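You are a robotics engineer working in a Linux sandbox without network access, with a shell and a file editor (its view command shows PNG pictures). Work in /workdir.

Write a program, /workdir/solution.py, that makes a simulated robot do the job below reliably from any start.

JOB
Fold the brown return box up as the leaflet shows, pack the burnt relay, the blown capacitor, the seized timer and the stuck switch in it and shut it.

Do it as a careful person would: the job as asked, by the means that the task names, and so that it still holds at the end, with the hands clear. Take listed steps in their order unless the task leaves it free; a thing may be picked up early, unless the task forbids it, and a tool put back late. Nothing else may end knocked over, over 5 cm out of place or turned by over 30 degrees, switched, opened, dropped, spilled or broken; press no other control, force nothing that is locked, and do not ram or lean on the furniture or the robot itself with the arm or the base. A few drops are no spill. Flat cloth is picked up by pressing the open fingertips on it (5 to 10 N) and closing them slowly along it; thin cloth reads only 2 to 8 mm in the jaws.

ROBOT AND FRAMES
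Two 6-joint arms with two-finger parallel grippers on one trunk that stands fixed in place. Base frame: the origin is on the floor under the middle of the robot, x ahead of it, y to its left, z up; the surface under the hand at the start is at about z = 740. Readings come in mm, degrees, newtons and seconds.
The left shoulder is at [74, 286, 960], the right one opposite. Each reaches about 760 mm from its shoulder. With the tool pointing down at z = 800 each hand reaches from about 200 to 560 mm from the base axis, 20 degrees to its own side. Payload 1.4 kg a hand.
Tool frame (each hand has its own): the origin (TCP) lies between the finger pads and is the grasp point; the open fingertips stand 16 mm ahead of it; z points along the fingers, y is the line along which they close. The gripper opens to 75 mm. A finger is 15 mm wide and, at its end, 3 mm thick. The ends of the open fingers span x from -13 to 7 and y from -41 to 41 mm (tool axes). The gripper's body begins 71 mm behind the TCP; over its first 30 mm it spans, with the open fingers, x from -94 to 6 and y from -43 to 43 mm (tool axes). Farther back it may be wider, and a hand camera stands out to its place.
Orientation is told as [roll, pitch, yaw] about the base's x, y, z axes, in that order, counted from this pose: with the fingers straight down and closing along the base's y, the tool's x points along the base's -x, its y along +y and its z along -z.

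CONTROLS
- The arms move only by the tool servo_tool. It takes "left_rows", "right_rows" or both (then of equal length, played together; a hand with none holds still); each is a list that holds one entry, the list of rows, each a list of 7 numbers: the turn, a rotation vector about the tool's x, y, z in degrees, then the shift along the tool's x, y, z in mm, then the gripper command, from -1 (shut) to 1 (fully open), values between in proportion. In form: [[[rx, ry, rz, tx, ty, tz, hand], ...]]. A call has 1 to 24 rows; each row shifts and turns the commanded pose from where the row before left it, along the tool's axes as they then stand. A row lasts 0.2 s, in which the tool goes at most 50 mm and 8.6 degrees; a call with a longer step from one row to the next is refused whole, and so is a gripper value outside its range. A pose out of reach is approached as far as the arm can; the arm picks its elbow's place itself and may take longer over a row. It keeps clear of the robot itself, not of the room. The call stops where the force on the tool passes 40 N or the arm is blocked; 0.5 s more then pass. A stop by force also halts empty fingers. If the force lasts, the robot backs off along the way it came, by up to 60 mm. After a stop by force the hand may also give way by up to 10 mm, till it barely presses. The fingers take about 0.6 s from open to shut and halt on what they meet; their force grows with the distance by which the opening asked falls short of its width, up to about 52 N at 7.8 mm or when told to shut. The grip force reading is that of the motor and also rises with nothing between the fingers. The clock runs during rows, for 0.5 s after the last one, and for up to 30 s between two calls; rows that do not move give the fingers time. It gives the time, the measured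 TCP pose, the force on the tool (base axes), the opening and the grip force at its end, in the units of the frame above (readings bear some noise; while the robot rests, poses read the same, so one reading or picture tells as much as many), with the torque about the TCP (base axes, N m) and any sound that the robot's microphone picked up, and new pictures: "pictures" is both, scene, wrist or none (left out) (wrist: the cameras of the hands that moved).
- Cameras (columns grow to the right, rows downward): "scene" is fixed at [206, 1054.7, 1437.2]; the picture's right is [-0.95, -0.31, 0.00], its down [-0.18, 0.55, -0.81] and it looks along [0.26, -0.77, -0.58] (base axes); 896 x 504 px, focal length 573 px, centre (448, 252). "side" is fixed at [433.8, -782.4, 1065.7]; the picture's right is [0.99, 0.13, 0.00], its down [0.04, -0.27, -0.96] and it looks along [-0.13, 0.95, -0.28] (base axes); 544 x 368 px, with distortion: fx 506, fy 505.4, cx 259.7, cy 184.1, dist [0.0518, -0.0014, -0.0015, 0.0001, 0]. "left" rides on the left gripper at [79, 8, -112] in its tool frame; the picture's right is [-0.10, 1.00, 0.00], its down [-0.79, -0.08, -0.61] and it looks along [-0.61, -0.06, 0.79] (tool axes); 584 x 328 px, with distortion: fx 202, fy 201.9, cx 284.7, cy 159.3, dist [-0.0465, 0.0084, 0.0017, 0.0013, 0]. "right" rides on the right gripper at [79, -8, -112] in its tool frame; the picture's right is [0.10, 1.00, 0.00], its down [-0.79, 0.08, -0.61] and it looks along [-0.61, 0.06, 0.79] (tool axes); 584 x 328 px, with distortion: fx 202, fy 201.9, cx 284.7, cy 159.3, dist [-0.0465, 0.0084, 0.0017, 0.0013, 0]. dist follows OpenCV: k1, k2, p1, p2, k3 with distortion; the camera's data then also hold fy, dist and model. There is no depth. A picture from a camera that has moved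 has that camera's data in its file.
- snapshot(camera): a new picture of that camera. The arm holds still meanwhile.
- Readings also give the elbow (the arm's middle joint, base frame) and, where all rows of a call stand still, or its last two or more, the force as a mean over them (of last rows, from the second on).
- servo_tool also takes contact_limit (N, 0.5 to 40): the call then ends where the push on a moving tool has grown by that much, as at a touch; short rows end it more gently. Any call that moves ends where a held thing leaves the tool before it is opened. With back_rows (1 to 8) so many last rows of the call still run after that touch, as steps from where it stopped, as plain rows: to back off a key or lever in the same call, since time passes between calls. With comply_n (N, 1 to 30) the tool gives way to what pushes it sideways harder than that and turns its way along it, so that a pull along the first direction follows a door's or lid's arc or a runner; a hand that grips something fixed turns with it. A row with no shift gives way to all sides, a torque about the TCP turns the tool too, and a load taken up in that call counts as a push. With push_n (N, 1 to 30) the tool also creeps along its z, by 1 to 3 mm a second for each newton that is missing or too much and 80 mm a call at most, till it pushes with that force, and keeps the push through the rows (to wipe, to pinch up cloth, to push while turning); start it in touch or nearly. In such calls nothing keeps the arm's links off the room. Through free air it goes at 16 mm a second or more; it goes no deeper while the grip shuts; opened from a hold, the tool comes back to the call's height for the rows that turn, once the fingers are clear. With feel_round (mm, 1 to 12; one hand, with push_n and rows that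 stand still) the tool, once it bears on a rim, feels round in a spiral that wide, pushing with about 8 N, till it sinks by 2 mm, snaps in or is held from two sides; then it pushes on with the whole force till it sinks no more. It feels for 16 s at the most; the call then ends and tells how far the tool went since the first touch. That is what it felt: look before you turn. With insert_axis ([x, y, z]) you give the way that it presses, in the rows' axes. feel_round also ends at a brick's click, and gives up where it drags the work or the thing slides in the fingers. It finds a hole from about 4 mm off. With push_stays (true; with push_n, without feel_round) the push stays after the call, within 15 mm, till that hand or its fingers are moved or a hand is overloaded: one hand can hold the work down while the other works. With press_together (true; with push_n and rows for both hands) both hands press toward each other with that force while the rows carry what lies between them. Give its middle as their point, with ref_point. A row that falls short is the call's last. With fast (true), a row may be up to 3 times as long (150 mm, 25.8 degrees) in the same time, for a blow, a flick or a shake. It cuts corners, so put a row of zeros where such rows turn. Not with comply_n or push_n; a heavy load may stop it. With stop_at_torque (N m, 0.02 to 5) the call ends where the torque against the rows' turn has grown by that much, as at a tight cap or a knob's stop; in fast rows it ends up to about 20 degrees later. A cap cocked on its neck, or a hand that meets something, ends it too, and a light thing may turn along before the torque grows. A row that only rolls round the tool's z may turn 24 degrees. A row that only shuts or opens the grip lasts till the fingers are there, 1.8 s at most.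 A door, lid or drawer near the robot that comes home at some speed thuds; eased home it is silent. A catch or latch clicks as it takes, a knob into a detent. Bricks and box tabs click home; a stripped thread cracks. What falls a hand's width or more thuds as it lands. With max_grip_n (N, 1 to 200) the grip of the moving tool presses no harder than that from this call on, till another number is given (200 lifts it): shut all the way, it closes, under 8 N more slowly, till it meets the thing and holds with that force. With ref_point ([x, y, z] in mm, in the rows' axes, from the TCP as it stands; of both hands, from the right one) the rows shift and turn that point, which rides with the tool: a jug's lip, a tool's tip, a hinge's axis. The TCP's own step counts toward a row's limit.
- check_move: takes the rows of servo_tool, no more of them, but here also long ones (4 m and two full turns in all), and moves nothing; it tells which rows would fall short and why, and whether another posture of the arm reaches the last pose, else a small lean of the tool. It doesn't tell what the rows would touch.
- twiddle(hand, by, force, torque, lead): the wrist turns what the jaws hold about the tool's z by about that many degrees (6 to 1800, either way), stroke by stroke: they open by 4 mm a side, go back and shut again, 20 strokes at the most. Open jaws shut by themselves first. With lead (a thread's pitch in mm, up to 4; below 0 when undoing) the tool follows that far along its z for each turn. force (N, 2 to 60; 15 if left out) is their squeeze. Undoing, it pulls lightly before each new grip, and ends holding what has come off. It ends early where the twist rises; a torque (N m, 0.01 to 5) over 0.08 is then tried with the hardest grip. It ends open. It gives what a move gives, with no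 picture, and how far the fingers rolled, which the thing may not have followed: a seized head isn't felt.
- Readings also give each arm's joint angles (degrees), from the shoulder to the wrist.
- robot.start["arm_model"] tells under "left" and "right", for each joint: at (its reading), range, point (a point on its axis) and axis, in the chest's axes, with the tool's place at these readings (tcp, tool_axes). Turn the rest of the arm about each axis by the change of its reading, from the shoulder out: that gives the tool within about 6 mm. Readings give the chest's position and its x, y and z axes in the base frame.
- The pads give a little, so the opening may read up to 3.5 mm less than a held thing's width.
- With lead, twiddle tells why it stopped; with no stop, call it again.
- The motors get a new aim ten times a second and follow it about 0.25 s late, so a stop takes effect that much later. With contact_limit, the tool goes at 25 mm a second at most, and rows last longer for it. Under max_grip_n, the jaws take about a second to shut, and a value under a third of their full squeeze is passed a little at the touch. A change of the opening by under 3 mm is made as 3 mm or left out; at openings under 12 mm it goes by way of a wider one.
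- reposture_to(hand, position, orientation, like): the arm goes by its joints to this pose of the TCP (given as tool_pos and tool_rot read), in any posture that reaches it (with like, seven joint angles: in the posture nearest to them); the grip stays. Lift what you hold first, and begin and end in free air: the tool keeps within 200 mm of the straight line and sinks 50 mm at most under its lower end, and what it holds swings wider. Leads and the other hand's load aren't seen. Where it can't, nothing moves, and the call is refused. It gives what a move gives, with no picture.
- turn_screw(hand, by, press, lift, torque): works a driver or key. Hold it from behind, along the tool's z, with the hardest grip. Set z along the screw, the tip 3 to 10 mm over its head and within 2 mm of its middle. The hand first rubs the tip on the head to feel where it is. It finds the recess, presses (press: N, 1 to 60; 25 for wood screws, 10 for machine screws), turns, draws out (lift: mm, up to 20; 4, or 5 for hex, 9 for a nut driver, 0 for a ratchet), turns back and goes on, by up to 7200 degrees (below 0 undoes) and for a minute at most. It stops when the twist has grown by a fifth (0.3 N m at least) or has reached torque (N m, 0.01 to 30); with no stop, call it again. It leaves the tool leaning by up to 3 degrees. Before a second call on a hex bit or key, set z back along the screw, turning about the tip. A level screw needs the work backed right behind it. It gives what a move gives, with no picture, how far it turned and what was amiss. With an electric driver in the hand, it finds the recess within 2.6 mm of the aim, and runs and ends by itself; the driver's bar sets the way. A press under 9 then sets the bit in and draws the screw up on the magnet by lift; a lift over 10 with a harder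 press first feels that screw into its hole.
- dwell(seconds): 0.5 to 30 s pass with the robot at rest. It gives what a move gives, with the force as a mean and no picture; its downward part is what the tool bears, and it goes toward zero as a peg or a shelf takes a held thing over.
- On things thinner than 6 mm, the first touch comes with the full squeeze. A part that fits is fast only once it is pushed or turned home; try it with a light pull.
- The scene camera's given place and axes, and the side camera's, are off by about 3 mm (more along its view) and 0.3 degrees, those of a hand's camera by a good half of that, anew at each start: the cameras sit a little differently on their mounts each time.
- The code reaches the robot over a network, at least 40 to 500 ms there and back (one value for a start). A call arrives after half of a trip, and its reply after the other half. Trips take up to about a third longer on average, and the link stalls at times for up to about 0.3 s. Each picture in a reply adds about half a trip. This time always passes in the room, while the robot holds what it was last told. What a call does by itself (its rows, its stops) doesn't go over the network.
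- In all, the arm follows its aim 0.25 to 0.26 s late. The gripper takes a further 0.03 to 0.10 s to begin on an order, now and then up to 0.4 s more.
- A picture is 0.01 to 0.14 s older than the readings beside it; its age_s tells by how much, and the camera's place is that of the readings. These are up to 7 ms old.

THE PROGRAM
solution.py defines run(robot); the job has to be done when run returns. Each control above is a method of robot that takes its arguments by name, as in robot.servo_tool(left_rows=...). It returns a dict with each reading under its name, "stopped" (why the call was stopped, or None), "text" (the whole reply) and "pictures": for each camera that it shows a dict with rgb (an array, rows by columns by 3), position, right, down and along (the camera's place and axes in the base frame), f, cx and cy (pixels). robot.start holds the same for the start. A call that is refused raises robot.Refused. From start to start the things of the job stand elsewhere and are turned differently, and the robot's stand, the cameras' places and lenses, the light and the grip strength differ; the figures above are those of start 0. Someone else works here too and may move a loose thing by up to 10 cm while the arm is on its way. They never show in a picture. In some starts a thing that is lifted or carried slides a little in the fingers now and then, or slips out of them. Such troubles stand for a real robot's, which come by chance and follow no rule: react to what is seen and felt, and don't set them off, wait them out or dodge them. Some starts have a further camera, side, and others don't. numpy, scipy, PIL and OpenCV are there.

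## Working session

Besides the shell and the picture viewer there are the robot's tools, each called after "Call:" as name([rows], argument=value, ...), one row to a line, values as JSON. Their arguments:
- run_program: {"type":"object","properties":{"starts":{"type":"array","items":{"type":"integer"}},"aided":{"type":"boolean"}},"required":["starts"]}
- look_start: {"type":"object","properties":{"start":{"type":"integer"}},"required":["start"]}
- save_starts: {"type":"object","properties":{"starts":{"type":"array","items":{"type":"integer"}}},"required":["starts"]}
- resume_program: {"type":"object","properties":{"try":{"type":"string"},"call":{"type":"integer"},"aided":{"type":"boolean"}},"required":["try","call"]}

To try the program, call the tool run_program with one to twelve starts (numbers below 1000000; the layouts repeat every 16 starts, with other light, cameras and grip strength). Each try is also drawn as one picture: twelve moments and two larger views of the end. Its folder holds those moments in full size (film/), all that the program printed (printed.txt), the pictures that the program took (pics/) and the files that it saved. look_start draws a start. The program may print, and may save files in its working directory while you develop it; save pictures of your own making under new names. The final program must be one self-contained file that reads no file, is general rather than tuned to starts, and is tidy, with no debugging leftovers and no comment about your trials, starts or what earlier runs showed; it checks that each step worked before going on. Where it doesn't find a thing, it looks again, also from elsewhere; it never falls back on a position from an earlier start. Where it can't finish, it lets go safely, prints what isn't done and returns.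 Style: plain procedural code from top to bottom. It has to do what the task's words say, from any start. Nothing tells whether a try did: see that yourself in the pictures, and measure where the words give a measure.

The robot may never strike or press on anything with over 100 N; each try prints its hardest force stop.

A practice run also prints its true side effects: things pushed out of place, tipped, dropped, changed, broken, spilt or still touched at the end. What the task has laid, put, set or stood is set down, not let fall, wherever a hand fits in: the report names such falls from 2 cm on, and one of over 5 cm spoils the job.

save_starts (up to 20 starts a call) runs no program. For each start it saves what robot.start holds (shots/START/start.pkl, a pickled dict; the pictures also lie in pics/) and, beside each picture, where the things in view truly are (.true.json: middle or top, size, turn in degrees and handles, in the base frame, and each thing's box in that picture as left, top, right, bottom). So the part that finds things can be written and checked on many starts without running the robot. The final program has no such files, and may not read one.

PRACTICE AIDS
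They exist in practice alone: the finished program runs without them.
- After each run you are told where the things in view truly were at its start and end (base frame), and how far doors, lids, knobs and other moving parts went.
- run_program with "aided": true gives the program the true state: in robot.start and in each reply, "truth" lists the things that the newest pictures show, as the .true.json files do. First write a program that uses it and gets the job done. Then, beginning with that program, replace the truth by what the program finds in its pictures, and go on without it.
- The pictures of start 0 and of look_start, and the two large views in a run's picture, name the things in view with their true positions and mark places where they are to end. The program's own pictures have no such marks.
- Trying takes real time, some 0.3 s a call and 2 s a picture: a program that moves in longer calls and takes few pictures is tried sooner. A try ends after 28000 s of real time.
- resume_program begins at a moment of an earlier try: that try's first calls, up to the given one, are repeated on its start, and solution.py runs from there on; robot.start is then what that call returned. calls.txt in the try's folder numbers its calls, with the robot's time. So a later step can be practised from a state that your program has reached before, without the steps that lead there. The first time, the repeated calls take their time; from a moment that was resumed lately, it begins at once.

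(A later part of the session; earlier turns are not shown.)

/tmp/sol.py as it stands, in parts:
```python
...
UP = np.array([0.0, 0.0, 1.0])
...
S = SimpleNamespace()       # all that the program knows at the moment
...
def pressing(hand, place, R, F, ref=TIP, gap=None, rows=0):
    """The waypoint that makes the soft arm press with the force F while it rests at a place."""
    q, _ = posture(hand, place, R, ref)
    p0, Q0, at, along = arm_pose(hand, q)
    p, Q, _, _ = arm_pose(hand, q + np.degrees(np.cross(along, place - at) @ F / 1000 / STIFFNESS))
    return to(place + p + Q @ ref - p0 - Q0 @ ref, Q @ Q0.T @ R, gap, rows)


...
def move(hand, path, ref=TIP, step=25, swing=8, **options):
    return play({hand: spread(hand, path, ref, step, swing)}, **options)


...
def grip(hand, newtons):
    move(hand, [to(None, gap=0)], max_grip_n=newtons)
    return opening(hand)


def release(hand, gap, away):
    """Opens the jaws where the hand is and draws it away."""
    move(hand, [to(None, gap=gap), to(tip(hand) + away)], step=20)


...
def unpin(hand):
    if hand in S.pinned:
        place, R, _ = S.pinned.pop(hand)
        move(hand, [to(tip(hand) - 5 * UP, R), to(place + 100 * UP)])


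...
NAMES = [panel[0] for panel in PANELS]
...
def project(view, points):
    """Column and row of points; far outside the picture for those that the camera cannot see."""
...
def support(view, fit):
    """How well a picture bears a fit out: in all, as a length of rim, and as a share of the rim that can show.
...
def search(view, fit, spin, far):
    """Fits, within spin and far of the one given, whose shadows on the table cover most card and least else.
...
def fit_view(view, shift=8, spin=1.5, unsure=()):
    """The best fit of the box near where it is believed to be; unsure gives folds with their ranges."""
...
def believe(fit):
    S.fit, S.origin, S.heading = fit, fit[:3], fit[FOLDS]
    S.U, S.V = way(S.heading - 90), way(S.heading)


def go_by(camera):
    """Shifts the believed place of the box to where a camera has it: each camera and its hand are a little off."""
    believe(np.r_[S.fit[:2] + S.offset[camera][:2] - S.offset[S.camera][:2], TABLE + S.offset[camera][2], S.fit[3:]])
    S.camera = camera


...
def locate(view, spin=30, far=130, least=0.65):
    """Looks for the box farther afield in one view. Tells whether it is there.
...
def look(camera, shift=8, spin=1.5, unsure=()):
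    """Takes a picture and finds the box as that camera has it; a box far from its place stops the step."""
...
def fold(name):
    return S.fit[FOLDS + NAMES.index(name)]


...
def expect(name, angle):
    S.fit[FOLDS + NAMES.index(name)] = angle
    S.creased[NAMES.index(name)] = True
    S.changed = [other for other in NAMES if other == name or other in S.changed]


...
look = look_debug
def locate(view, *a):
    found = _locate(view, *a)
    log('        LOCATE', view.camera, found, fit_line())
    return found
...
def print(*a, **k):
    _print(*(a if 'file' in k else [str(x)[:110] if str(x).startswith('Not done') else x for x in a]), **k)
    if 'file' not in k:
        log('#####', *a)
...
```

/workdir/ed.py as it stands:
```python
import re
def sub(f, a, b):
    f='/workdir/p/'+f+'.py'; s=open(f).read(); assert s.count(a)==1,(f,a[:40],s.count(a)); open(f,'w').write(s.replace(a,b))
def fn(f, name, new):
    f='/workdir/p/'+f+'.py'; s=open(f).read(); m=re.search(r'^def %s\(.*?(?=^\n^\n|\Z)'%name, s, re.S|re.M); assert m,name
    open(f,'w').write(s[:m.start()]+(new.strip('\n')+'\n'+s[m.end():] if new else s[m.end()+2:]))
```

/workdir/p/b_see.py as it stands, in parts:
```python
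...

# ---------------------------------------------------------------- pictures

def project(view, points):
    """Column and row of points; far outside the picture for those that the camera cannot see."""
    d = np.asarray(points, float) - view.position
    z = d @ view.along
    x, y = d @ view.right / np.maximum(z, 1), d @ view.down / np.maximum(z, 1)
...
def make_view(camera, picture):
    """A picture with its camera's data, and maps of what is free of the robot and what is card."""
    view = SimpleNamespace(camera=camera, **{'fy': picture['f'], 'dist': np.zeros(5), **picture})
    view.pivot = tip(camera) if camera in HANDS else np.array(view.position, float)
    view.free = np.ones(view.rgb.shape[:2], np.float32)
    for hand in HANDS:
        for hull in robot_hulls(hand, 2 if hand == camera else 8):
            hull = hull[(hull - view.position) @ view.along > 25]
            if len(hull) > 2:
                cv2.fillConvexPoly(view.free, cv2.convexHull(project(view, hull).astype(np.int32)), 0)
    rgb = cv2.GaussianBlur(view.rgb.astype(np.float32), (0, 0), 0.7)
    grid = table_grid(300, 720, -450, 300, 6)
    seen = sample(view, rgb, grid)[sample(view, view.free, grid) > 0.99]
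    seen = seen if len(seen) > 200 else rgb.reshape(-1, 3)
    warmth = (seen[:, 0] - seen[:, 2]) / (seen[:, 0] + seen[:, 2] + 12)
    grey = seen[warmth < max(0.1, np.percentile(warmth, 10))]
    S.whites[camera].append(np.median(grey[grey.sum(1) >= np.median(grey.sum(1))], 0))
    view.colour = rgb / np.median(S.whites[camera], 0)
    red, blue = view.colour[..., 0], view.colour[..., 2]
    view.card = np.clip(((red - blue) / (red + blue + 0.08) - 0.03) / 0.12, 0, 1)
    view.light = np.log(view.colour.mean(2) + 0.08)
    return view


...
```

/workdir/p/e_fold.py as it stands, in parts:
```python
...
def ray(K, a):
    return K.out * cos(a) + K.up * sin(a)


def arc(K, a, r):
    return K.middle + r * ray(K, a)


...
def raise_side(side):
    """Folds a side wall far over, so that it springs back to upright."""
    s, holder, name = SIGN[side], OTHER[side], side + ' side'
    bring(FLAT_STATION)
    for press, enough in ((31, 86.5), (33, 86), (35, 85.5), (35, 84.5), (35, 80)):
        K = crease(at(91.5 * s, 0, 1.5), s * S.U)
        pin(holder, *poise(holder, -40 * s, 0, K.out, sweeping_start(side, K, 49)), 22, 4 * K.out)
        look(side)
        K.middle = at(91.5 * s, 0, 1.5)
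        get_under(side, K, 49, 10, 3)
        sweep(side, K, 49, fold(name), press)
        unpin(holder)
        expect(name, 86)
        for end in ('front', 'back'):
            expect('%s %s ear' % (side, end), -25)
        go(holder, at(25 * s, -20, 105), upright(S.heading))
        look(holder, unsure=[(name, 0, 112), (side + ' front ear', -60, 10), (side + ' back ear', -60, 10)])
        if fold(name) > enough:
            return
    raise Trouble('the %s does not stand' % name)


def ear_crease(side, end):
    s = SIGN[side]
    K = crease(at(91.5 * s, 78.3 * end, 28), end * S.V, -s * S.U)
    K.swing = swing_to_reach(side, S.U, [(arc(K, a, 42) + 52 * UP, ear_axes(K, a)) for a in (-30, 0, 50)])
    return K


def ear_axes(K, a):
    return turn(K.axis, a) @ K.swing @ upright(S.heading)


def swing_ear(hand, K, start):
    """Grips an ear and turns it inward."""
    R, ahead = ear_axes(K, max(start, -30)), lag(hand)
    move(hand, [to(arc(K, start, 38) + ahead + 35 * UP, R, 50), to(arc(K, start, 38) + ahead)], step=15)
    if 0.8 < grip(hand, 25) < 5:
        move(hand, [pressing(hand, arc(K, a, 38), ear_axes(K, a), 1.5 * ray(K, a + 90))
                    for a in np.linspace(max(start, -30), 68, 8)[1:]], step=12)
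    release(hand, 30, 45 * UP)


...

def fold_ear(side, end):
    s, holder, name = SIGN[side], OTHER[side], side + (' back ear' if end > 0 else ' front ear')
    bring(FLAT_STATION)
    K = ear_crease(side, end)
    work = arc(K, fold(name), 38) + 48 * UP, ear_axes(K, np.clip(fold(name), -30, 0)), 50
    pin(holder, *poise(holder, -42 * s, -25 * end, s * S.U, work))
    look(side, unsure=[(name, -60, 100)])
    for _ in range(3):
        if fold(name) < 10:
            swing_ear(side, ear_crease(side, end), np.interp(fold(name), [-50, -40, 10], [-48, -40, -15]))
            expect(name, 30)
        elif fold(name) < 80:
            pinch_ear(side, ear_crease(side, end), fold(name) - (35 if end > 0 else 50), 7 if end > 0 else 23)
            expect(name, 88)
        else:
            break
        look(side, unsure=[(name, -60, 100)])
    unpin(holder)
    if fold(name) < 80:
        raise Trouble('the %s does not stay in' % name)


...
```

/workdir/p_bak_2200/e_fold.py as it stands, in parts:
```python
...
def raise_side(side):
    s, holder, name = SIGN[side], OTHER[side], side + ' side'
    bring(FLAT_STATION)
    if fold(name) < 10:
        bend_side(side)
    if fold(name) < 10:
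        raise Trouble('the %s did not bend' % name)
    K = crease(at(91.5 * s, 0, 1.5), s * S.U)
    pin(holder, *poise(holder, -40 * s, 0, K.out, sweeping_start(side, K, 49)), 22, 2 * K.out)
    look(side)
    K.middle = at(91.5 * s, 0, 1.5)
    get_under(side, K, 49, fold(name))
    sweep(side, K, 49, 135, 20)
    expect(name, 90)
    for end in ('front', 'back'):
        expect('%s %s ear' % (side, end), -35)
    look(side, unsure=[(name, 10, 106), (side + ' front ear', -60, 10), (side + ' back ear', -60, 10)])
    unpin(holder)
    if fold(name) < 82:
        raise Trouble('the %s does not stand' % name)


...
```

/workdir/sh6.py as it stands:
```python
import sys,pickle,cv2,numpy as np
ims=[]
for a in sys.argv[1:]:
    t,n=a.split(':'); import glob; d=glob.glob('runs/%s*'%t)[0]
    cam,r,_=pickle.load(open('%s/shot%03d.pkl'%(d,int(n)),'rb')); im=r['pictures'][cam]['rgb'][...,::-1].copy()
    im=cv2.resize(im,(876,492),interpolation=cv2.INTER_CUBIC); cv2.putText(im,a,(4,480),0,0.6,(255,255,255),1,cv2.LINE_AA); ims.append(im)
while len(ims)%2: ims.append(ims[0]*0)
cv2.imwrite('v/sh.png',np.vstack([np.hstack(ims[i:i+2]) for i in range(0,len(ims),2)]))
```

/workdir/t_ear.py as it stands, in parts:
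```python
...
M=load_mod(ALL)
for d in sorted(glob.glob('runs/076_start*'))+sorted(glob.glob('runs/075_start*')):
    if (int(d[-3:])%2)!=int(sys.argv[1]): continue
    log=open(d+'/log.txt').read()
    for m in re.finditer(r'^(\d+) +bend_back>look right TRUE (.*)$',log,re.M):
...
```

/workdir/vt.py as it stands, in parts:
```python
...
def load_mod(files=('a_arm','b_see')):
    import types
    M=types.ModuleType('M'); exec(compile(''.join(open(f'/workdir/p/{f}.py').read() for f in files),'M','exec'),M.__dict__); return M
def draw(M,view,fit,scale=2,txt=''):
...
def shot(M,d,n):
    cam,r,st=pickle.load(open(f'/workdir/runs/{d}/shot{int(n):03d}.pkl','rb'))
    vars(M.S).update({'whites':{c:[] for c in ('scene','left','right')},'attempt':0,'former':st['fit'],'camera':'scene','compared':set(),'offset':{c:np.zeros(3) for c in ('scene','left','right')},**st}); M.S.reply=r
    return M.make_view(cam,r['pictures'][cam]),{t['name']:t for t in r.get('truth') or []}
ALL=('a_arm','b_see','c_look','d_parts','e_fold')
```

```bash
cd /workdir; cat > e12.py <<'E'
from ed import *
sub('e_fold','''    """Grips an ear and turns it inward."""
''','''    """Grips an ear and turns it inward. Tells whether it had hold of it."""
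''')
sub('e_fold','''    if 0.8 < grip(hand, 25) < 5:
        move(hand, [pressing(hand, arc(K, a, 38), ear_axes(K, a), 1.5 * ray(K, a + 90))
                    for a in np.linspace(max(start, -30), 68, 8)[1:]], step=12)
    release(hand, 30, 45 * UP)
''','''    held = 0.8 < grip(hand, 25) < 5
    if held:
        move(hand, [pressing(hand, arc(K, a, 38), ear_axes(K, a), 1.5 * ray(K, a + 90))
                    for a in np.linspace(max(start, -30), 68, 8)[1:]], step=12)
    release(hand, 30, 45 * UP)
    return held
''')
sub('e_fold','''def fold_ear(side, end):
''','''def look_at_ear(hand, name):
    """Edge-on an ear hardly shows, so one that has not been turned in yet is sought on the outside alone."""
    look(hand, unsure=[(name, -60, 100 if S.attempt or fold(name) > 10 else -8)])


def fold_ear(side, end):
''')
sub('e_fold','''    look(side, unsure=[(name, -60, 100)])
    for _ in range(3):
        if fold(name) < 10:
            swing_ear(side, ear_crease(side, end), np.interp(fold(name), [-50, -40, 10], [-48, -40, -15]))
            expect(name, 30)
''','''    look_at_ear(side, name)
    for _ in range(3):
        if fold(name) < 10:
            held = swing_ear(side, ear_crease(side, end), np.interp(fold(name), [-50, -40, 10], [-48, -40, -15]))
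            expect(name, 30 if held else fold(name))
''')
sub('e_fold','''        look(side, unsure=[(name, -60, 100)])
    unpin(holder)''','''        look_at_ear(side, name)
    unpin(holder)''')
sub('e_fold',"expect('%s %s ear' % (side, end), -25)","expect('%s %s ear' % (side, end), -35)")
E
PYTHONPATH=/workdir python3 e12.py
cat > t_ear2.py <<'E'
import re,glob,sys
from vt import *
M=load_mod(ALL)
for d in sorted(glob.glob('runs/076_start*')):
    if (int(d[-3:])%2)!=int(sys.argv[1]): continue
    log=open(d+'/log.txt').read(); row=[]
    for m in re.finditer(r'===== \d+ fold in the (\w+ \w+ ear).*?^(\d+) +fold_ear>look (\w+) TRUE (.*?)$',log,re.M|re.S):
        name=m[1]; view,truth=shot(M,d[5:],m[2])
        M.believe(M.S.fit); M.go_by(m[3])
        fit=M.fit_view(view,8,1.5,[(name,-60,-8)])
        key=name[0].upper()+name.split()[1][0].upper()+'e'
        row.append((key,re.findall(key+r'=(\S+)',m[4]),round(fit[M.FOLDS+M.NAMES.index(name)]),round(M.support(view,fit)[2],2)))
    print(d[5:],row,flush=True)
E
(python3 t_ear2.py 0 > /tmp/e0.txt & python3 t_ear2.py 1 > /tmp/e1.txt; wait); cat /tmp/e0.txt /tmp/e1.txt | sed 's/np.float64//g'; python3 sh6.py 076_start262:43 076_start262:52 076_start262:55 076_start262:62; sed -n 60,125p runs/076_start262/log.txt | cut -c1-180
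```

```text
076_start258 [('RFe', ['-42'], -50, (0.94)), ('LFe', ['-42'], -43, (0.96)), ('RBe', ['-42'], -44, (0.93)), ('LBe', ['-37'], -40, (0.94))]
076_start260 [('RFe', ['-42'], -45, (0.96)), ('LFe', ['-41'], -42, (0.94)), ('RBe', ['-42'], -43, (0.94)), ('LBe', ['-41'], -44, (0.9))]
076_start262 [('RFe', ['-42'], -42, (0.9)), ('LFe', ['-40'], -45, (0.89)), ('RBe', ['-42'], -34, (0.94)), ('LBe', ['-41'], -43, (0.95))]
076_start264 [('RFe', ['-41'], -45, (0.95)), ('LFe', ['-42'], -42, (0.96)), ('RBe', ['-38'], -26, (0.88)), ('LBe', ['-42'], -44, (0.91))]
076_start266 [('RFe', ['-35'], -40, (0.95)), ('LFe', ['-42'], -39, (0.86)), ('RBe', ['-35'], -21, (0.92)), ('LBe', ['-42'], -42, (0.9))]
076_start268 [('RFe', ['-40'], -45, (0.94)), ('LFe', ['-42'], -44, (0.96)), ('RBe', ['-40'], -48, (0.92)), ('LBe', ['-43'], -44, (0.94))]
076_start225 [('RFe', ['-41'], -36, (0.79)), ('LFe', ['-40'], -38, (0.89)), ('RBe', ['-41'], -41, (0.92)), ('LBe', ['-40'], -41, (0.92))]
076_start227 [('RFe', ['-42'], -46, (0.93)), ('LFe', ['-40'], -43, (0.9)), ('RBe', ['-42'], -42, (0.91)), ('LBe', ['-40'], -31, (0.89))]
076_start249 [('RFe', ['-42'], -45, (0.96)), ('LFe', ['-42'], -44, (0.89)), ('RBe', ['-42'], -45, (0.95)), ('LBe', ['-41'], -43, (0.94))]
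076_start253 [('RFe', ['-40'], -43, (0.96)), ('LFe', ['-40'], -38, (0.95)), ('RBe', ['-37'], -39, (0.92)), ('LBe', ['-40'], -41, (0.93))]
076_start263 [('RFe', ['-42'], -45, (0.94)), ('LFe', ['-38'], -38, (0.94)), ('RBe', ['-42'], -40, (0.81)), ('LBe', ['-38'], -34, (0.85))]
076_start271 [('RFe', ['-41'], -21, (0.64)), ('LFe', ['-43'], -47, (0.86)), ('RBe', ['-41'], -40, (0.88)), ('LBe', ['-26'], -24, (0.94))]
46     push_blank>look left TRUE  box(305,264,741,-19 t0)
        FIT  box(308,255,740,-19) err(0,2,-0) off(12,-16,0) good 0.99 of 63  cpu 0.1
47 334/114 clear_table>push_blank r7 L(-170,-53,0) e(-0,1,10) F(1,-1,8) o0 
48 340/116 clear_table>push_blank r9 L(-94,-42,0) e(-16,9,3) F(-2,-0,4) o0 
49 345/118 clear_table>push_blank r5 L(-103,-42,87) e(1,2,-3) F(-0,-0,-1) o0 
50     clear_table>push_blank scene TRUE  box(301,210,742,-11 t0)
        LOCATE scene False  box(299,227,740,-15) err(0,2,-0) off(0,0,0)
51 360/124 rest>go r6 L(-167,-128,190) e(-3,3,0) F(-0,1,0) o0 
52     push_blank>find_again scene TRUE  box(301,210,742,-11 t0)
        LOCATE scene True  box(379,202,740,-11) err(-0,-0,-0) off(0,0,0)
        PUSH [-140.     0.     1.     0.   120.2   48.6    1.7  130. ] -> [418.4  58.   -8.9] cpu 0.0
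53 376/131 push_blank>go r10 L(-169,-3,71) e(1,-3,1) F(0,-3,0) o0 
54     push_blank>look left TRUE  box(301,210,742,-11 t0)
55     push_blank>look scene TRUE  box(301,210,742,-11 t0)
        LOCATE scene False  box(379,202,740,-11) err(-0,-0,-0) off(0,0,0)
        FIT failed  box(391,187,740,-11) err(-0,-0,-0) off(12,-16,0) [8, 1.5, []]
##### Trouble when trying to clear the table: the box was lost from sight.
56 394/136 run>let_go r1 L(-169,-3,72) e(-0,-0,0) F(1,0,0) o0 
57 397/138 let_go>release r5 L(-167,-9,139) e(-0,-1,-3) F(1,-0,-1) o25 
58 404/141 rest>go r10 L(-199,-214,188) e(-1,2,-2) F(0,1,1) o0 
59     run>find_again scene TRUE  box(301,210,742,-11 t0)
        LOCATE scene True  box(380,202,740,-11) err(-0,-0,-0) off(0,0,0)
60     run>clear_table scene TRUE  box(301,210,742,-11 t0)
        LOCATE scene True  box(380,203,740,-10) err(-0,-0,-0) off(0,0,0)
        PUSH [-50.    0.    0.    0.  127.9  56.9   0.  140. ] -> [412.4  66.5 -10.4] cpu 0.0
61 441/152 push_blank>go r11 L(-51,-1,72) e(-1,-1,2) F(-1,-1,1) o0 
62     push_blank>look left TRUE  box(301,210,742,-11 t0)
63     push_blank>look scene TRUE  box(301,210,742,-11 t0)
        LOCATE scene True  box(292,216,740,-11) err(0,0,-0) off(0,0,0)
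        FIT failed  box(301,212,743,-11) err(1,3,-0) off(12,-16,0) [8, 1.5, []]
##### Trouble when trying to clear the table: the box has been moved.
64 461/159 run>let_go r1 L(-57,78,69) e(-0,0,0) F(0,0,-0) o0 
65 465/161 let_go>release r5 L(-53,77,136) e(-0,-1,-3) F(1,-3,-1) o25 
66 470/164 rest>go r10 L(-192,-121,188) e(-3,2,1) F(-0,2,-0) o0 
67     run>find_again scene TRUE  box(301,210,742,-11 t0)
        LOCATE scene True  box(380,202,740,-10) err(-0,-0,-0) off(0,0,0)
68     run>clear_table scene TRUE  box(301,210,742,-11 t0)
        LOCATE scene False  box(380,202,740,-10) err(-0,-0,-0) off(0,0,0)
69     clear_table>find_again scene TRUE  box(301,210,742,-11 t0)
        LOCATE scene True  box(380,202,740,-10) err(-0,-0,-0) off(0,0,0)
        PUSH [-50.    0.    0.    0.  127.9  56.9   0.  140. ] -> [413.   66.3 -10.4] cpu 0.0
70 506/178 push_blank>go r11 L(-51,-1,71) e(-1,-1,2) F(0,3,-0) o0 
71     push_blank>look left TRUE  box(301,210,742,-11 t0)
72     push_blank>look scene TRUE  box(301,210,742,-11 t0)
        LOCATE scene True  box(292,217,740,-11) err(0,0,0) off(0,0,0)
        FIT failed  box(301,212,743,-11) err(1,3,-0) off(12,-16,0) [8, 1.5, []]
##### Trouble when trying to clear the table: the box has been moved.
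73 527/185 run>let_go r1 L(-59,79,68) e(-1,0,-1) F(1,2,0) o0 
74 532/187 let_go>release r5 L(-56,77,135) e(-2,-2,-3) F(-1,-2,-1) o25 
75 537/190 rest>go r10 L(-190,-121,187) e(-1,3,0) F(-1,2,1) o0 
76     run>find_again scene TRUE  box(301,210,742,-11 t0)
        LOCATE scene False  box(289,227,740,-11) err(1,3,-0) off(0,0,0)
77 558/198 find_again>go r10 R(370,83,209) e(1,1,-1) F(0,-1,-1) o75 
78     run>find_again right TRUE  box(301,210,742,-11 t0)
79 567/201 find_again>go r10 R(649,49,192) e(-0,-0,2) F(0,-1,0) o63 
        LOCATE right True  box(276,209,741,-7) err(-1,-1,0) off(0,0,0)
80     run>clear_table scene TRUE  box(301,210,742,-11 t0)
        LOCATE scene False  box(276,209,740,-7) err(-1,-1,0) off(0,0,0)
81     clear_table>find_again scene TRUE  box(301,210,742,-11 t0)
        LOCATE scene False  box(276,209,740,-7) err(-1,-1,0) off(0,0,0)
82 610/213 find_again>go r10 R(356,66,211) e(3,-2,1) F(2,-2,0) o75 
83     clear_table>find_again right TRUE  box(301,210,742,-11 t0)
84 619/217 find_again>go r10 R(632,17,191) e(1,-1,1) F(-1,-1,-0) o60 
        LOCATE right True  box(276,209,741,-7) err(-1,-1,0) off(0,0,0)
        PUSH [  0.    0.    0.    0.  202.4 149.1   0.  251.3] -> [400.  -10.   -6.8] cpu 0.2
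85 638/224 push_blank>go r24 R(84,99,95) e(3,-2,0) F(4,-2,0) o0 
```

```bash
cd /workdir; grep -n "^def " p/d_parts.py; sed -n '/^def first_look/,$p' p/d_parts.py | head -60; sed -n '/^def push_blank/,/^def clear_table/p' p/d_parts.py; sed -n '/^def clear_table/,$p' p/d_parts.py
```

```text
14:def off_blank(place, pose):
23:def box_pose():
27:def room_at(place):
31:def survey():
40:def make_room(hand):
45:def inspect(place):
59:def comb():
68:def hover(hand, part, R, ref, enough):
85:def choose_grip(part, goals, others):
105:def draw_into_reach(part, others):
132:def take_part(part, goals, others):
160:def carry(hand, place, R, clear):
174:def put_down(hand, place, R, clear):
184:def park_parts():
222:def list_pushes():
242:def placed(poses, points):
248:def pushed(poses, pushes, share=1.0):
259:def stroke(pushes):
264:def misplaced(poses, station):
270:def pushing_hand(start, end):
279:def plan_push(futile):
320:def push_points(push):
328:def sliding_axes(hand, point, onward):
341:def push_blank():
377:def first_look():
389:def clear_table():
def first_look():
    """Finds the blank, and roughly the parts, in the first pictures."""
    if not locate(S.first_views[0], 180, 230):
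        find_again()
    corners = placed(box_pose(), OUTLINE)
    S.bounds = np.vstack([corners + 12, (474, 9999), (9999, 215)])
    far_left = table_grid(475, 800, 285, 560, 12)
    S.board = far_left[~on_free_ground(far_left)]       # where the foot of the leaflet's board may be
    S.near_edge = corners[:, 0].min() + 15
    S.spots = spot_parts(S.first_views[:1] + [upright_view(view) for view in S.first_views[1:]], -365)


def clear_table():
    """Parks the parts and pushes the blank to where both hands reach it."""
    rest('left')
    park_parts()
    if not locate(take_view('scene')):
        find_again()
    push_blank()
    park_parts()
    if len(S.parked) < len(PARTS):
        raise Trouble('there is no room to put the parts aside')
def push_blank():
    """Takes the flat blank to its station, with a fingertip that slides on the table or presses on the card."""
    futile = []
    for _ in range(24):
        if misplaced(box_pose(), FLAT_STATION) < 1.15:
            return
        push = plan_push(futile)
        points = push_points(push)
        onward = unit(points[-1] - points[0])
        hand = 'left' if pushing_hand(points[0][:2], points[-1][:2])[0] else 'right'
        try:
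            axes = [sliding_axes(hand, point, onward) for point in points]
        except Trouble:
            futile.append(push[:2])
            continue
        rest(OTHER[hand])
        go(hand, points[0] + 70 * UP, axes[0], 0, clear=70)
        look(hand)
        before, points, ahead = box_pose(), push_points(push), lag(hand) * [1, 1, 0]
        move(hand, [to(points[0] + ahead + 18 * UP), to(points[0] + ahead - 9 * UP, rows=4)])
        depth = (tip(hand)[2] - TABLE) * UP
        path = [pressing(hand, point + depth, R, 2.5 * onward - 3 * UP) for point, R in zip(points, axes)]
        move(hand, path, step=14)
        short = np.clip((points[-1] - tip(hand)) @ onward, 0, 35)
        if short > 10:
            move(hand, [to(path[-1][0] + short * onward + 2 * UP)], step=14)
        move(hand, [to(tip(hand) - 4 * onward + 15 * UP, axes[-1]), to(tip(hand) - 10 * onward + 90 * UP)])
        S.fit[[0, 1, FOLDS]] = pushed(before, push)
        if not locate(take_view('scene'), 25, 130):
            find_again()
        go_by(hand)
        moved = np.linalg.norm(placed(box_pose(), push[:2]) - placed(before, push[:2]))
        futile = futile + [push[:2]] if moved < 0.3 * push[7] else []
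    raise Trouble('the blank would not go into place')


def first_look():
    """Finds the blank, and roughly the parts, in the first pictures."""
    if not locate(S.first_views[0], 180, 230):
        find_again()
    corners = placed(box_pose(), OUTLINE)
    S.bounds = np.vstack([corners + 12, (474, 9999), (9999, 215)])
    far_left = table_grid(475, 800, 285, 560, 12)
    S.board = far_left[~on_free_ground(far_left)]       # where the foot of the leaflet's board may be
    S.near_edge = corners[:, 0].min() + 15
    S.spots = spot_parts(S.first_views[:1] + [upright_view(view) for view in S.first_views[1:]], -365)


def clear_table():
def clear_table():
    """Parks the parts and pushes the blank to where both hands reach it."""
    rest('left')
    park_parts()
    if not locate(take_view('scene')):
        find_again()
    push_blank()
    park_parts()
    if len(S.parked) < len(PARTS):
        raise Trouble('there is no room to put the parts aside')
```

```bash
cd /workdir; cat > t_262.py <<'E'
from vt import *
M=load_mod(ALL)
ims=[]
for n in (52,76):
    view,truth=shot(M,'076_start262',n)
    for x,y,h in ((379,202,-11),(292,216,-11)):
        f=M.S.fit.copy(); f[:7]=x,y,740,0,0,0,h; M.believe(f)
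        f=M.fit_view(view,10,4); s=M.support(view,f)
        ims.append(draw(M,view,f,2,'%d %s %s'%(n,f[[0,1,6]],np.round(s,2)))[100:800,300:1300][::1,::1])
        print(n,f[[0,1,6]],s)
cv2.imwrite('v/a.png',cv2.resize(np.vstack([np.hstack(ims[:2]),np.hstack(ims[2:])]),None,fx=0.75,fy=0.75,interpolation=cv2.INTER_AREA))
E
python3 t_262.py; grep -n "^205\|^20[0-9] " runs/076_start271/log.txt | head -3; grep -n -A3 "fold_ear>look right" runs/076_start271/log.txt | head -20 | cut -c1-220
```

```text
52 [380.3 201.3 -10.7] (np.float64(8.089962140013892), np.float64(27.69157634052795), np.float64(0.7265303307228538))
52 [292.2 216.7 -10.7] (np.float64(7.765986757239653), np.float64(30.44641613378993), np.float64(0.549694816777026))
76 [379.3 201.1 -11. ] (np.float64(7.818133241108717), np.float64(27.317593283397187), np.float64(0.7209814654920012))
76 [292.8 216.5 -10.9] (np.float64(6.446667769988965), np.float64(29.614769063935288), np.float64(0.5113024693345414))
263:200 1394/437 swing_ear>release r4 L(-52,-97,73) e(0,-4,-1) F(-1,1,-1) o30 
264:201     fold_ear>look left TRUE RS=87 LFe=33 RBe=-41 RFe=88 LS=88 LBe=-34 box(403,-8,741,6 t0)
266:202 1414/442 fold_ear>pinch_ear r9 L(-129,-128,72) e(1,-0,1) F(2,3,1) o60 
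236:180     fold_ear>look right TRUE LS=81 RFe=-41 LBe=-35 RS=90 LFe=-43 RBe=-41 box(396,-9,741,4 t0)
237-181     fold_ear>look scene TRUE LS=81 RFe=-41 LBe=-35 RS=90 LFe=-43 RBe=-41 box(396,-9,741,4 t0)
238-        LOCATE scene True LS=94 LFe=-39 LBe=-44 RS=90 RFe=-41 RBe=-40 box(402,-9,740,4) err(0,-0,0) off(0,0,0)
239-        FIT LS=94 LFe=-39 LBe=-44 RS=90 RFe=-40 RBe=-40 box(395,-8,739,4) err(2,-1,-0) off(-6,-13,-2) good 0.76 of 23 [8, 1.5, [('right front ear', -60, 100)]] cpu 3.8
--
244:186     fold_ear>look right TRUE LS=81 RFe=28 LBe=-33 RS=86 LFe=-43 RBe=-41 box(397,-10,741,5 t0)
245-        FIT LS=94 LFe=-39 LBe=-44 RS=90 RFe=29 RBe=-40 box(393,-5,741,4) err(0,-1,1) off(-6,-13,-2) good 0.92 of 60 [8, 1.5, [('right front ear', -60, 100)]] cpu 1.7
246-187 1261/406 fold_ear>pinch_ear r9 R(130,-124,70) e(-1,2,-1) F(-1,1,-0) o60 
247-188 1276/409 fold_ear>pinch_ear r16 R(104,-101,33) e(6,-30,7) F(0,-5,4) o60 
--
250:191     fold_ear>look right TRUE LS=81 RFe=88 LBe=-31 RS=87 LFe=-43 RBe=-41 box(402,-10,741,7 t0)
251-        FIT LS=94 LFe=-39 LBe=-44 RS=90 RFe=95 RBe=-40 box(397,-12,741,5) err(2,1,2) off(-6,-13,-2) good 0.65 of 29 [8, 1.5, [('right front ear', -60, 100)]] cpu 1.5
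252-192 1316/418 fold_ear>unpin r8 L(-51,29,99) e(-1,-2,-3) F(-1,-0,0) o0 
253-===== 7 fold in the left front ear after call 192
--
278:211     fold_ear>look right TRUE LS=80 LFe=79 RBe=-41 RS=87 RFe=88 LBe=-28 box(407,-5,741,7 t0)
279-        FIT LS=94 LFe=97 LBe=-44 RS=90 RFe=95 RBe=-40 box(405,-0,740,7) err(1,-0,1) off(-3,-10,-1) good 0.82 of 63 [8, 1.5, [('right back ear', -60, 100)]] cpu 1.3
280-212 1500/464 fold_ear>swing_ear r5 R(115,108,29) e(-1,3,4) F(-2,4,0) o50 
281-213 1512/468 swing_ear>grip r1 R(112,110,24) e(-4,5,-1) F(1,-1,0) o2 
--
```

View /workdir/v/a.png

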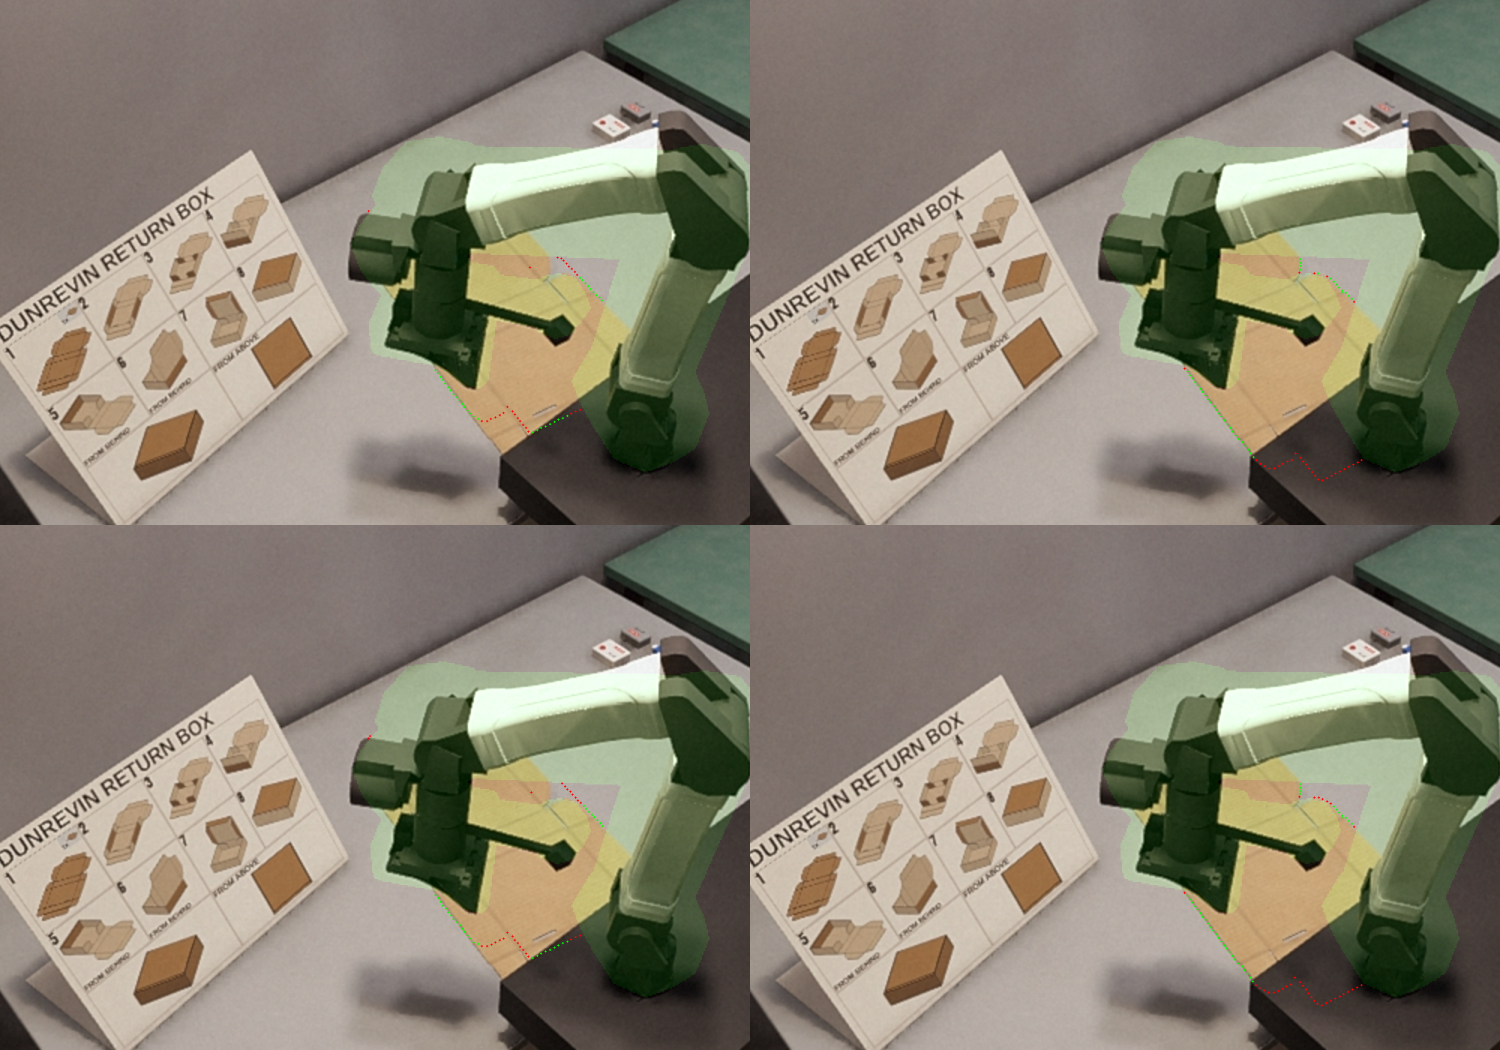

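```bash
cd /workdir; cat > t_plate.py <<'E'
from vt import *
M=load_mod(ALL)
ims=[]
for d,n in (('076_start262',52),('076_start264',56),('076_start225',None),('076_start271',181),('076_start258',None),('076_start266',None)):
    import re
    if n is None: n=re.search(r'^(\d+) .* scene TRUE',open(f'runs/{d}/log.txt').read(),re.M)[1]
    view,truth=shot(M,d,n); print(d,view.position)
    im=cv2.cvtColor(view.rgb,cv2.COLOR_RGB2BGR).copy()
    for z,c in ((740,(0,0,255)),(790,(0,255,0))):
        P=M.project(view,np.array([(200,-400,z),(200,400,z),(-100,400,z)],float))
        cv2.polylines(im,[P.astype(np.int32)],False,c,1)
    ims.append(im)
cv2.imwrite('v/a.png',np.vstack([np.hstack(ims[i:i+2]) for i in (0,2,4)]))
E
python3 t_plate.py
```

```text
076_start262 [-346.9  954.  1844.8]
076_start264 [ 377.4 1026.8 1462.5]
076_start225 [ 298.2  733.  1761.1]
076_start271 [ 201.  -685.7 2121.4]
076_start258 [ 109.3 1232.7 1745.7]
076_start266 [ 158.2 1045.2 2015.7]
```

View /workdir/v/a.png

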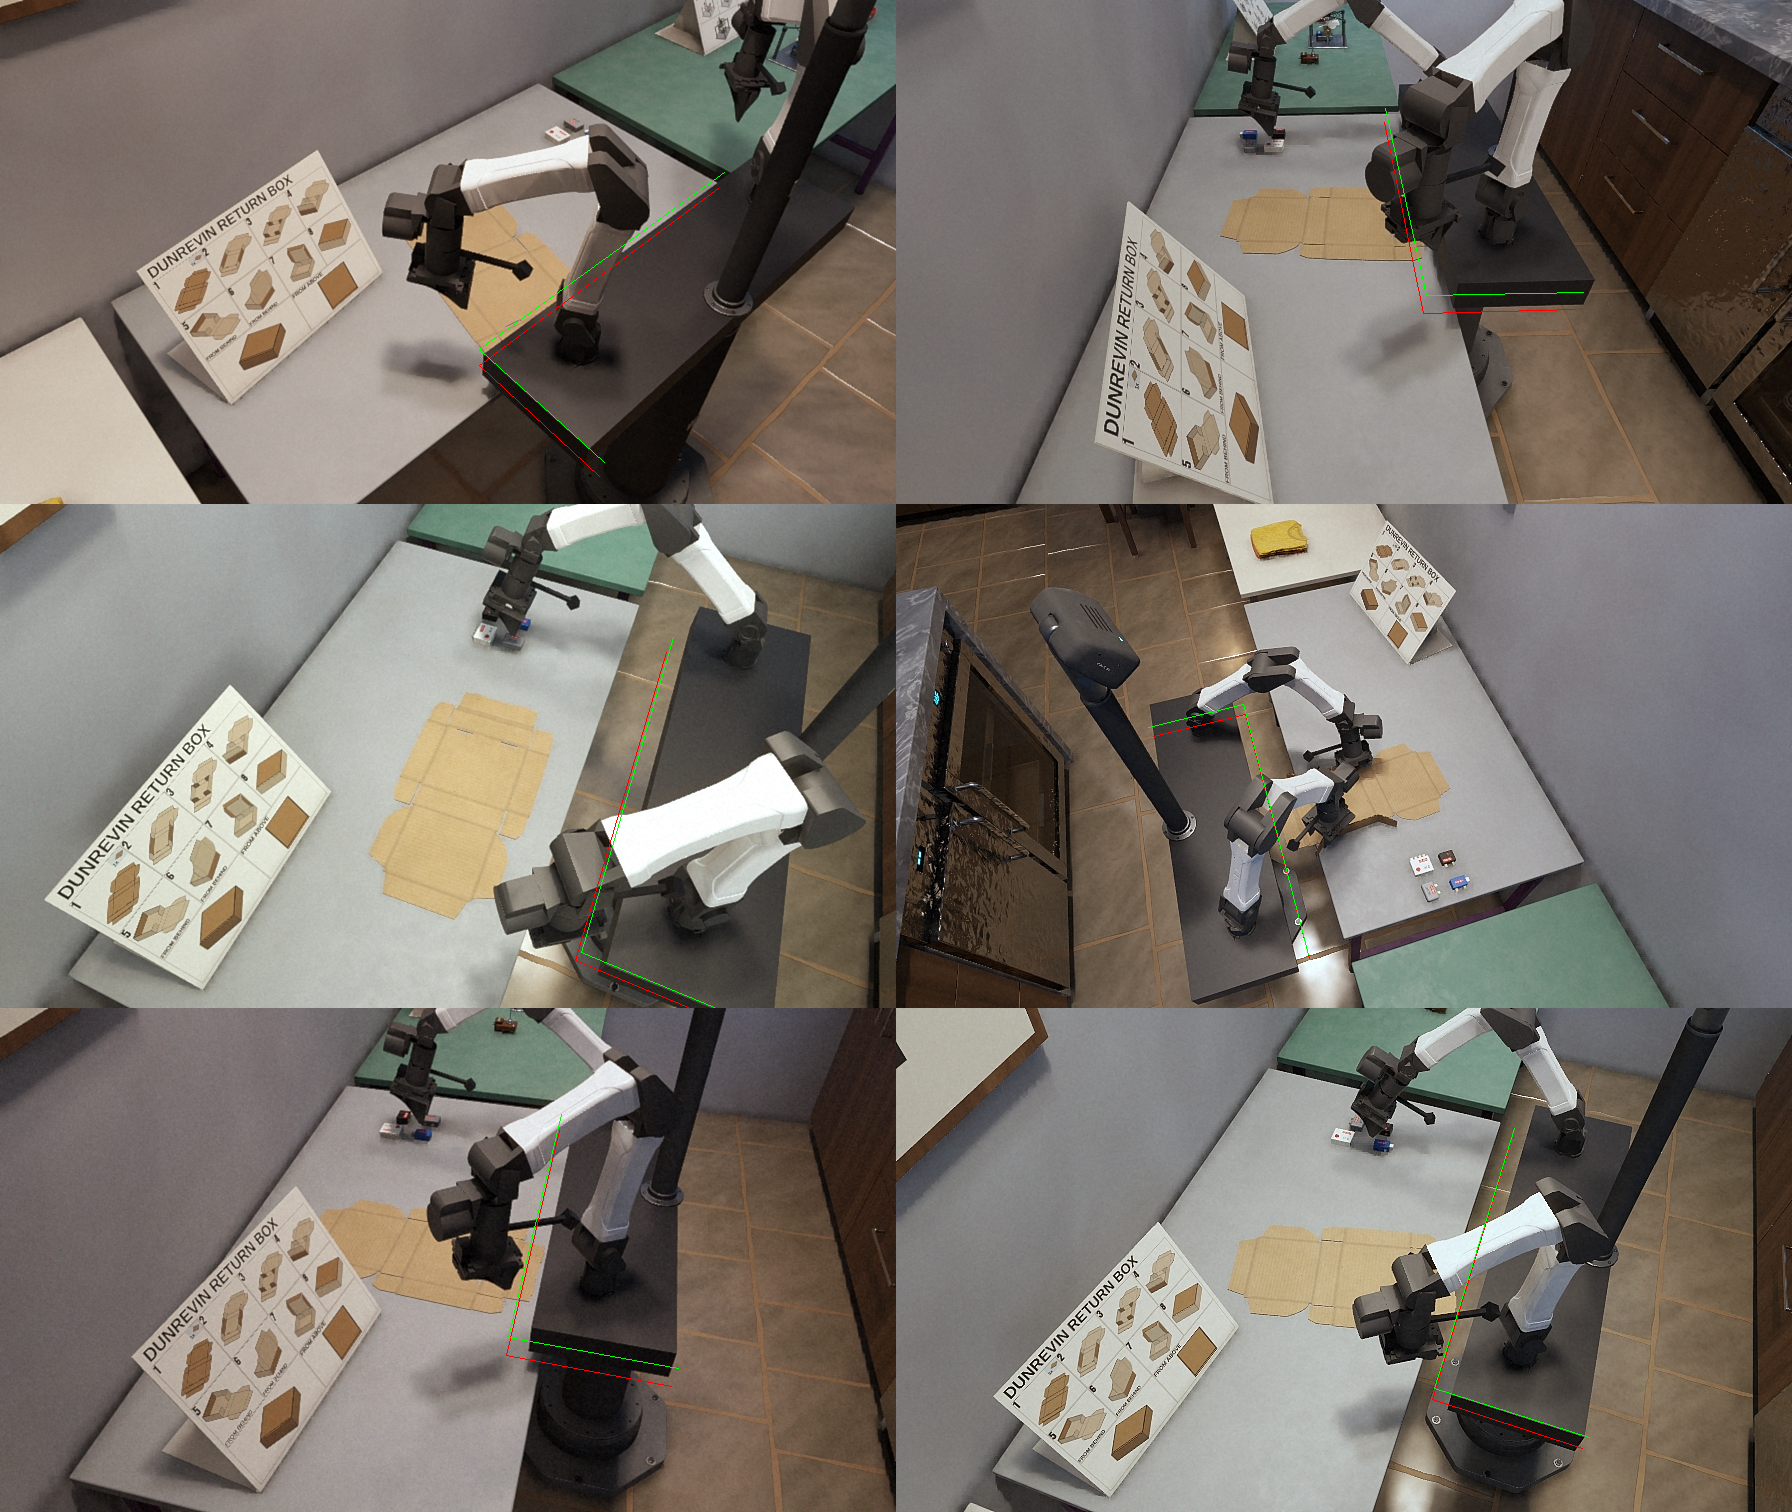

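```bash
cd /workdir; cat > e13.py <<'E'
from ed import *
sub('b_see','''    rgb = cv2.GaussianBlur(view.rgb''','''    if camera == 'scene':
        cv2.fillConvexPoly(view.free, cv2.convexHull(project(view, ARM_MOUNT).astype(np.int32)), 0)
    rgb = cv2.GaussianBlur(view.rgb''')
sub('b_see','''# ---------------------------------------------------------------- pictures

''','''# ---------------------------------------------------------------- pictures

ARM_MOUNT = list(product((-60, 160), (-400, 400), (800, 842)))     # corners of the plate that the arms stand on


''')
E
PYTHONPATH=/workdir python3 e13.py
cat > t_loc.py <<'E'
import re,glob,sys
from vt import *
M=load_mod(ALL)
jobs=[('076_start262',n) for n in (43,50,52,55,63,76,80)]
for d in sorted(glob.glob('runs/076_start*')):
    jobs+=[(d[5:],n) for n in re.findall(r'^(\d+) .*(?:clear_table|push_blank) scene TRUE',open(d+'/log.txt').read(),re.M)[:3]]
mount=M.ARM_MOUNT
for k,(d,n) in enumerate(jobs):
    if k%2!=int(sys.argv[1]): continue
    tr=re.search(r'^%s .* scene TRUE.*box\((.*?) t'%n,open(f'runs/{d}/log.txt').read(),re.M)[1]
    row=[]
    for M.ARM_MOUNT in ([(0,0,0)]*3,mount):
        view,truth=shot(M,d,n); M.believe(M.S.fit); M.S.changed=[]
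        ok=M.locate(view,30,130); row.append((bool(ok),np.round(M.S.fit[[0,1,6]]).tolist(),np.round(M.support(view,M.S.fit)[1:],2).tolist()))
    print(d,n,tr,row,flush=True)
E
(python3 t_loc.py 0 > /tmp/e0.txt & python3 t_loc.py 1 > /tmp/e1.txt; wait); sort /tmp/e0.txt /tmp/e1.txt
```

```text
076_start225 42 501,103,741,93 [(True, [509.0, 97.0, 93.0], [191.94, 0.98]), (True, [509.0, 97.0, 93.0], [191.94, 0.98])]
076_start225 49 455,67,742,88 [(True, [463.0, 61.0, 89.0], [152.05, 0.98]), (True, [463.0, 61.0, 89.0], [152.05, 0.98])]
076_start225 55 459,32,742,87 [(True, [468.0, 20.0, 88.0], [71.19, 0.78]), (True, [468.0, 20.0, 88.0], [71.19, 0.78])]
076_start227 42 396,269,741,18 [(True, [395.0, 267.0, 18.0], [130.9, 0.96]), (True, [395.0, 267.0, 18.0], [130.9, 0.96])]
076_start227 49 397,137,742,19 [(True, [396.0, 136.0, 20.0], [120.11, 0.97]), (True, [396.0, 136.0, 20.0], [120.11, 0.97])]
076_start227 55 394,82,742,1 [(True, [392.0, 80.0, 2.0], [106.64, 0.95]), (True, [392.0, 80.0, 2.0], [106.64, 0.95])]
076_start249 60 347,311,741,-7 [(True, [341.0, 309.0, -8.0], [117.32, 0.79]), (True, [341.0, 309.0, -8.0], [116.72, 0.91])]
076_start249 67 338,216,742,-3 [(True, [333.0, 214.0, -3.0], [109.52, 0.79]), (True, [333.0, 214.0, -3.0], [108.78, 0.96])]
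076_start249 76 350,127,742,5 [(True, [345.0, 124.0, 4.0], [98.0, 0.83]), (True, [345.0, 124.0, 5.0], [95.84, 0.95])]
076_start253 42 308,142,741,-7 [(True, [309.0, 137.0, -7.0], [51.77, 0.77]), (True, [309.0, 137.0, -7.0], [51.35, 0.89])]
076_start253 48 347,64,742,-2 [(True, [347.0, 59.0, -2.0], [53.8, 0.88]), (True, [347.0, 60.0, -2.0], [53.53, 0.92])]
076_start253 54 369,25,742,1 [(True, [368.0, 20.0, 1.0], [53.84, 0.91]), (True, [368.0, 20.0, 1.0], [53.38, 0.92])]
076_start258 53 365,168,741,-3 [(True, [362.0, 160.0, -3.0], [115.73, 0.78]), (True, [362.0, 160.0, -3.0], [116.55, 0.78])]
076_start258 59 383,64,742,4 [(True, [382.0, 55.0, 4.0], [94.45, 0.8]), (True, [382.0, 54.0, 4.0], [94.0, 0.81])]
076_start258 65 386,21,742,8 [(True, [387.0, 10.0, 8.0], [102.75, 0.9]), (True, [387.0, 10.0, 8.0], [102.75, 0.9])]
076_start260 72 395,129,741,0 [(True, [397.0, 122.0, 0.0], [99.2, 0.79]), (True, [397.0, 122.0, 0.0], [99.19, 0.79])]
076_start260 78 388,20,742,6 [(True, [394.0, 12.0, 6.0], [47.47, 0.96]), (True, [394.0, 12.0, 6.0], [47.47, 0.96])]
076_start260 85 389,-1,742,2 [(True, [394.0, -9.0, 2.0], [103.23, 0.91]), (True, [394.0, -9.0, 2.0], [103.23, 0.91])]
076_start262 43 305,264,741,-19 [(True, [297.0, 271.0, -18.0], [44.88, 0.66]), (True, [297.0, 271.0, -18.0], [44.01, 0.82])]
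076_start262 43 305,264,741,-19 [(True, [297.0, 271.0, -18.0], [44.88, 0.66]), (True, [297.0, 271.0, -18.0], [44.01, 0.82])]
076_start262 50 301,210,742,-11 [(False, [299.0, 227.0, -15.0], [10.25, 0.11]), (True, [290.0, 218.0, -11.0], [36.58, 0.83])]
076_start262 50 301,210,742,-11 [(False, [299.0, 227.0, -15.0], [10.25, 0.11]), (True, [290.0, 218.0, -11.0], [36.58, 0.83])]
076_start262 52 301,210,742,-11 [(False, [299.0, 227.0, -15.0], [7.23, 0.1]), (True, [295.0, 216.0, -11.0], [30.27, 0.81])]
076_start262 55 301,210,742,-11 [(False, [379.0, 202.0, -11.0], [25.61, 0.7]), (True, [290.0, 218.0, -11.0], [47.54, 0.82])]
076_start262 60 301,210,742,-11 [(True, [380.0, 203.0, -10.0], [28.55, 0.75]), (True, [296.0, 216.0, -11.0], [32.77, 0.88])]
076_start262 63 301,210,742,-11 [(True, [292.0, 216.0, -11.0], [59.69, 0.69]), (True, [292.0, 216.0, -11.0], [58.83, 0.87])]
076_start262 76 301,210,742,-11 [(False, [289.0, 227.0, -11.0], [11.25, 0.15]), (True, [293.0, 216.0, -11.0], [29.2, 0.77])]
076_start262 80 301,210,742,-11 [(False, [276.0, 209.0, -7.0], [1.0, 0.03]), (True, [294.0, 216.0, -11.0], [29.63, 0.76])]
076_start263 103 396,30,742,97 [(True, [396.0, 28.0, 97.0], [154.79, 0.98]), (True, [396.0, 28.0, 97.0], [154.79, 0.98])]
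076_start263 109 331,27,742,88 [(True, [331.0, 26.0, 87.0], [153.05, 0.98]), (True, [331.0, 26.0, 87.0], [153.05, 0.98])]
076_start263 95 387,219,741,87 [(True, [388.0, 218.0, 87.0], [126.3, 0.98]), (True, [388.0, 218.0, 87.0], [126.3, 0.98])]
076_start264 56 312,97,741,-4 [(True, [309.0, 101.0, -4.0], [132.96, 0.98]), (True, [309.0, 101.0, -4.0], [132.97, 0.98])]
076_start264 62 341,56,742,-1 [(True, [338.0, 61.0, -1.0], [132.89, 0.99]), (True, [338.0, 61.0, -1.0], [132.89, 0.99])]
076_start264 68 363,15,742,3 [(True, [359.0, 20.0, 3.0], [132.37, 0.98]), (True, [359.0, 20.0, 3.0], [132.37, 0.98])]
076_start266 44 404,145,741,14 [(True, [409.0, 149.0, 13.0], [133.55, 0.98]), (True, [409.0, 149.0, 13.0], [133.55, 0.98])]
076_start266 51 359,81,742,16 [(True, [364.0, 85.0, 16.0], [136.18, 0.94]), (True, [364.0, 85.0, 16.0], [134.29, 0.93])]
076_start266 58 385,11,742,-5 [(True, [390.0, 16.0, -5.0], [93.58, 0.96]), (True, [390.0, 16.0, -5.0], [93.58, 0.96])]
076_start268 25 482,32,741,-72 [(True, [482.0, 40.0, -72.0], [55.93, 0.87]), (True, [482.0, 40.0, -72.0], [55.93, 0.87])]
076_start268 32 448,24,742,-69 [(True, [448.0, 30.0, -69.0], [119.79, 0.96]), (True, [448.0, 30.0, -69.0], [119.79, 0.96])]
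076_start268 38 361,-16,742,-49 [(True, [361.0, -9.0, -49.0], [92.07, 0.92]), (True, [362.0, -9.0, -49.0], [90.48, 0.92])]
076_start271 57 451,243,741,13 [(True, [458.0, 245.0, 13.0], [161.1, 0.97]), (True, [458.0, 245.0, 13.0], [161.1, 0.97])]
076_start271 64 422,197,742,17 [(True, [429.0, 198.0, 17.0], [112.98, 0.96]), (True, [429.0, 198.0, 17.0], [112.98, 0.96])]
076_start271 70 407,122,742,-2 [(True, [414.0, 124.0, -2.0], [151.94, 0.97]), (True, [414.0, 124.0, -2.0], [151.94, 0.97])]
```

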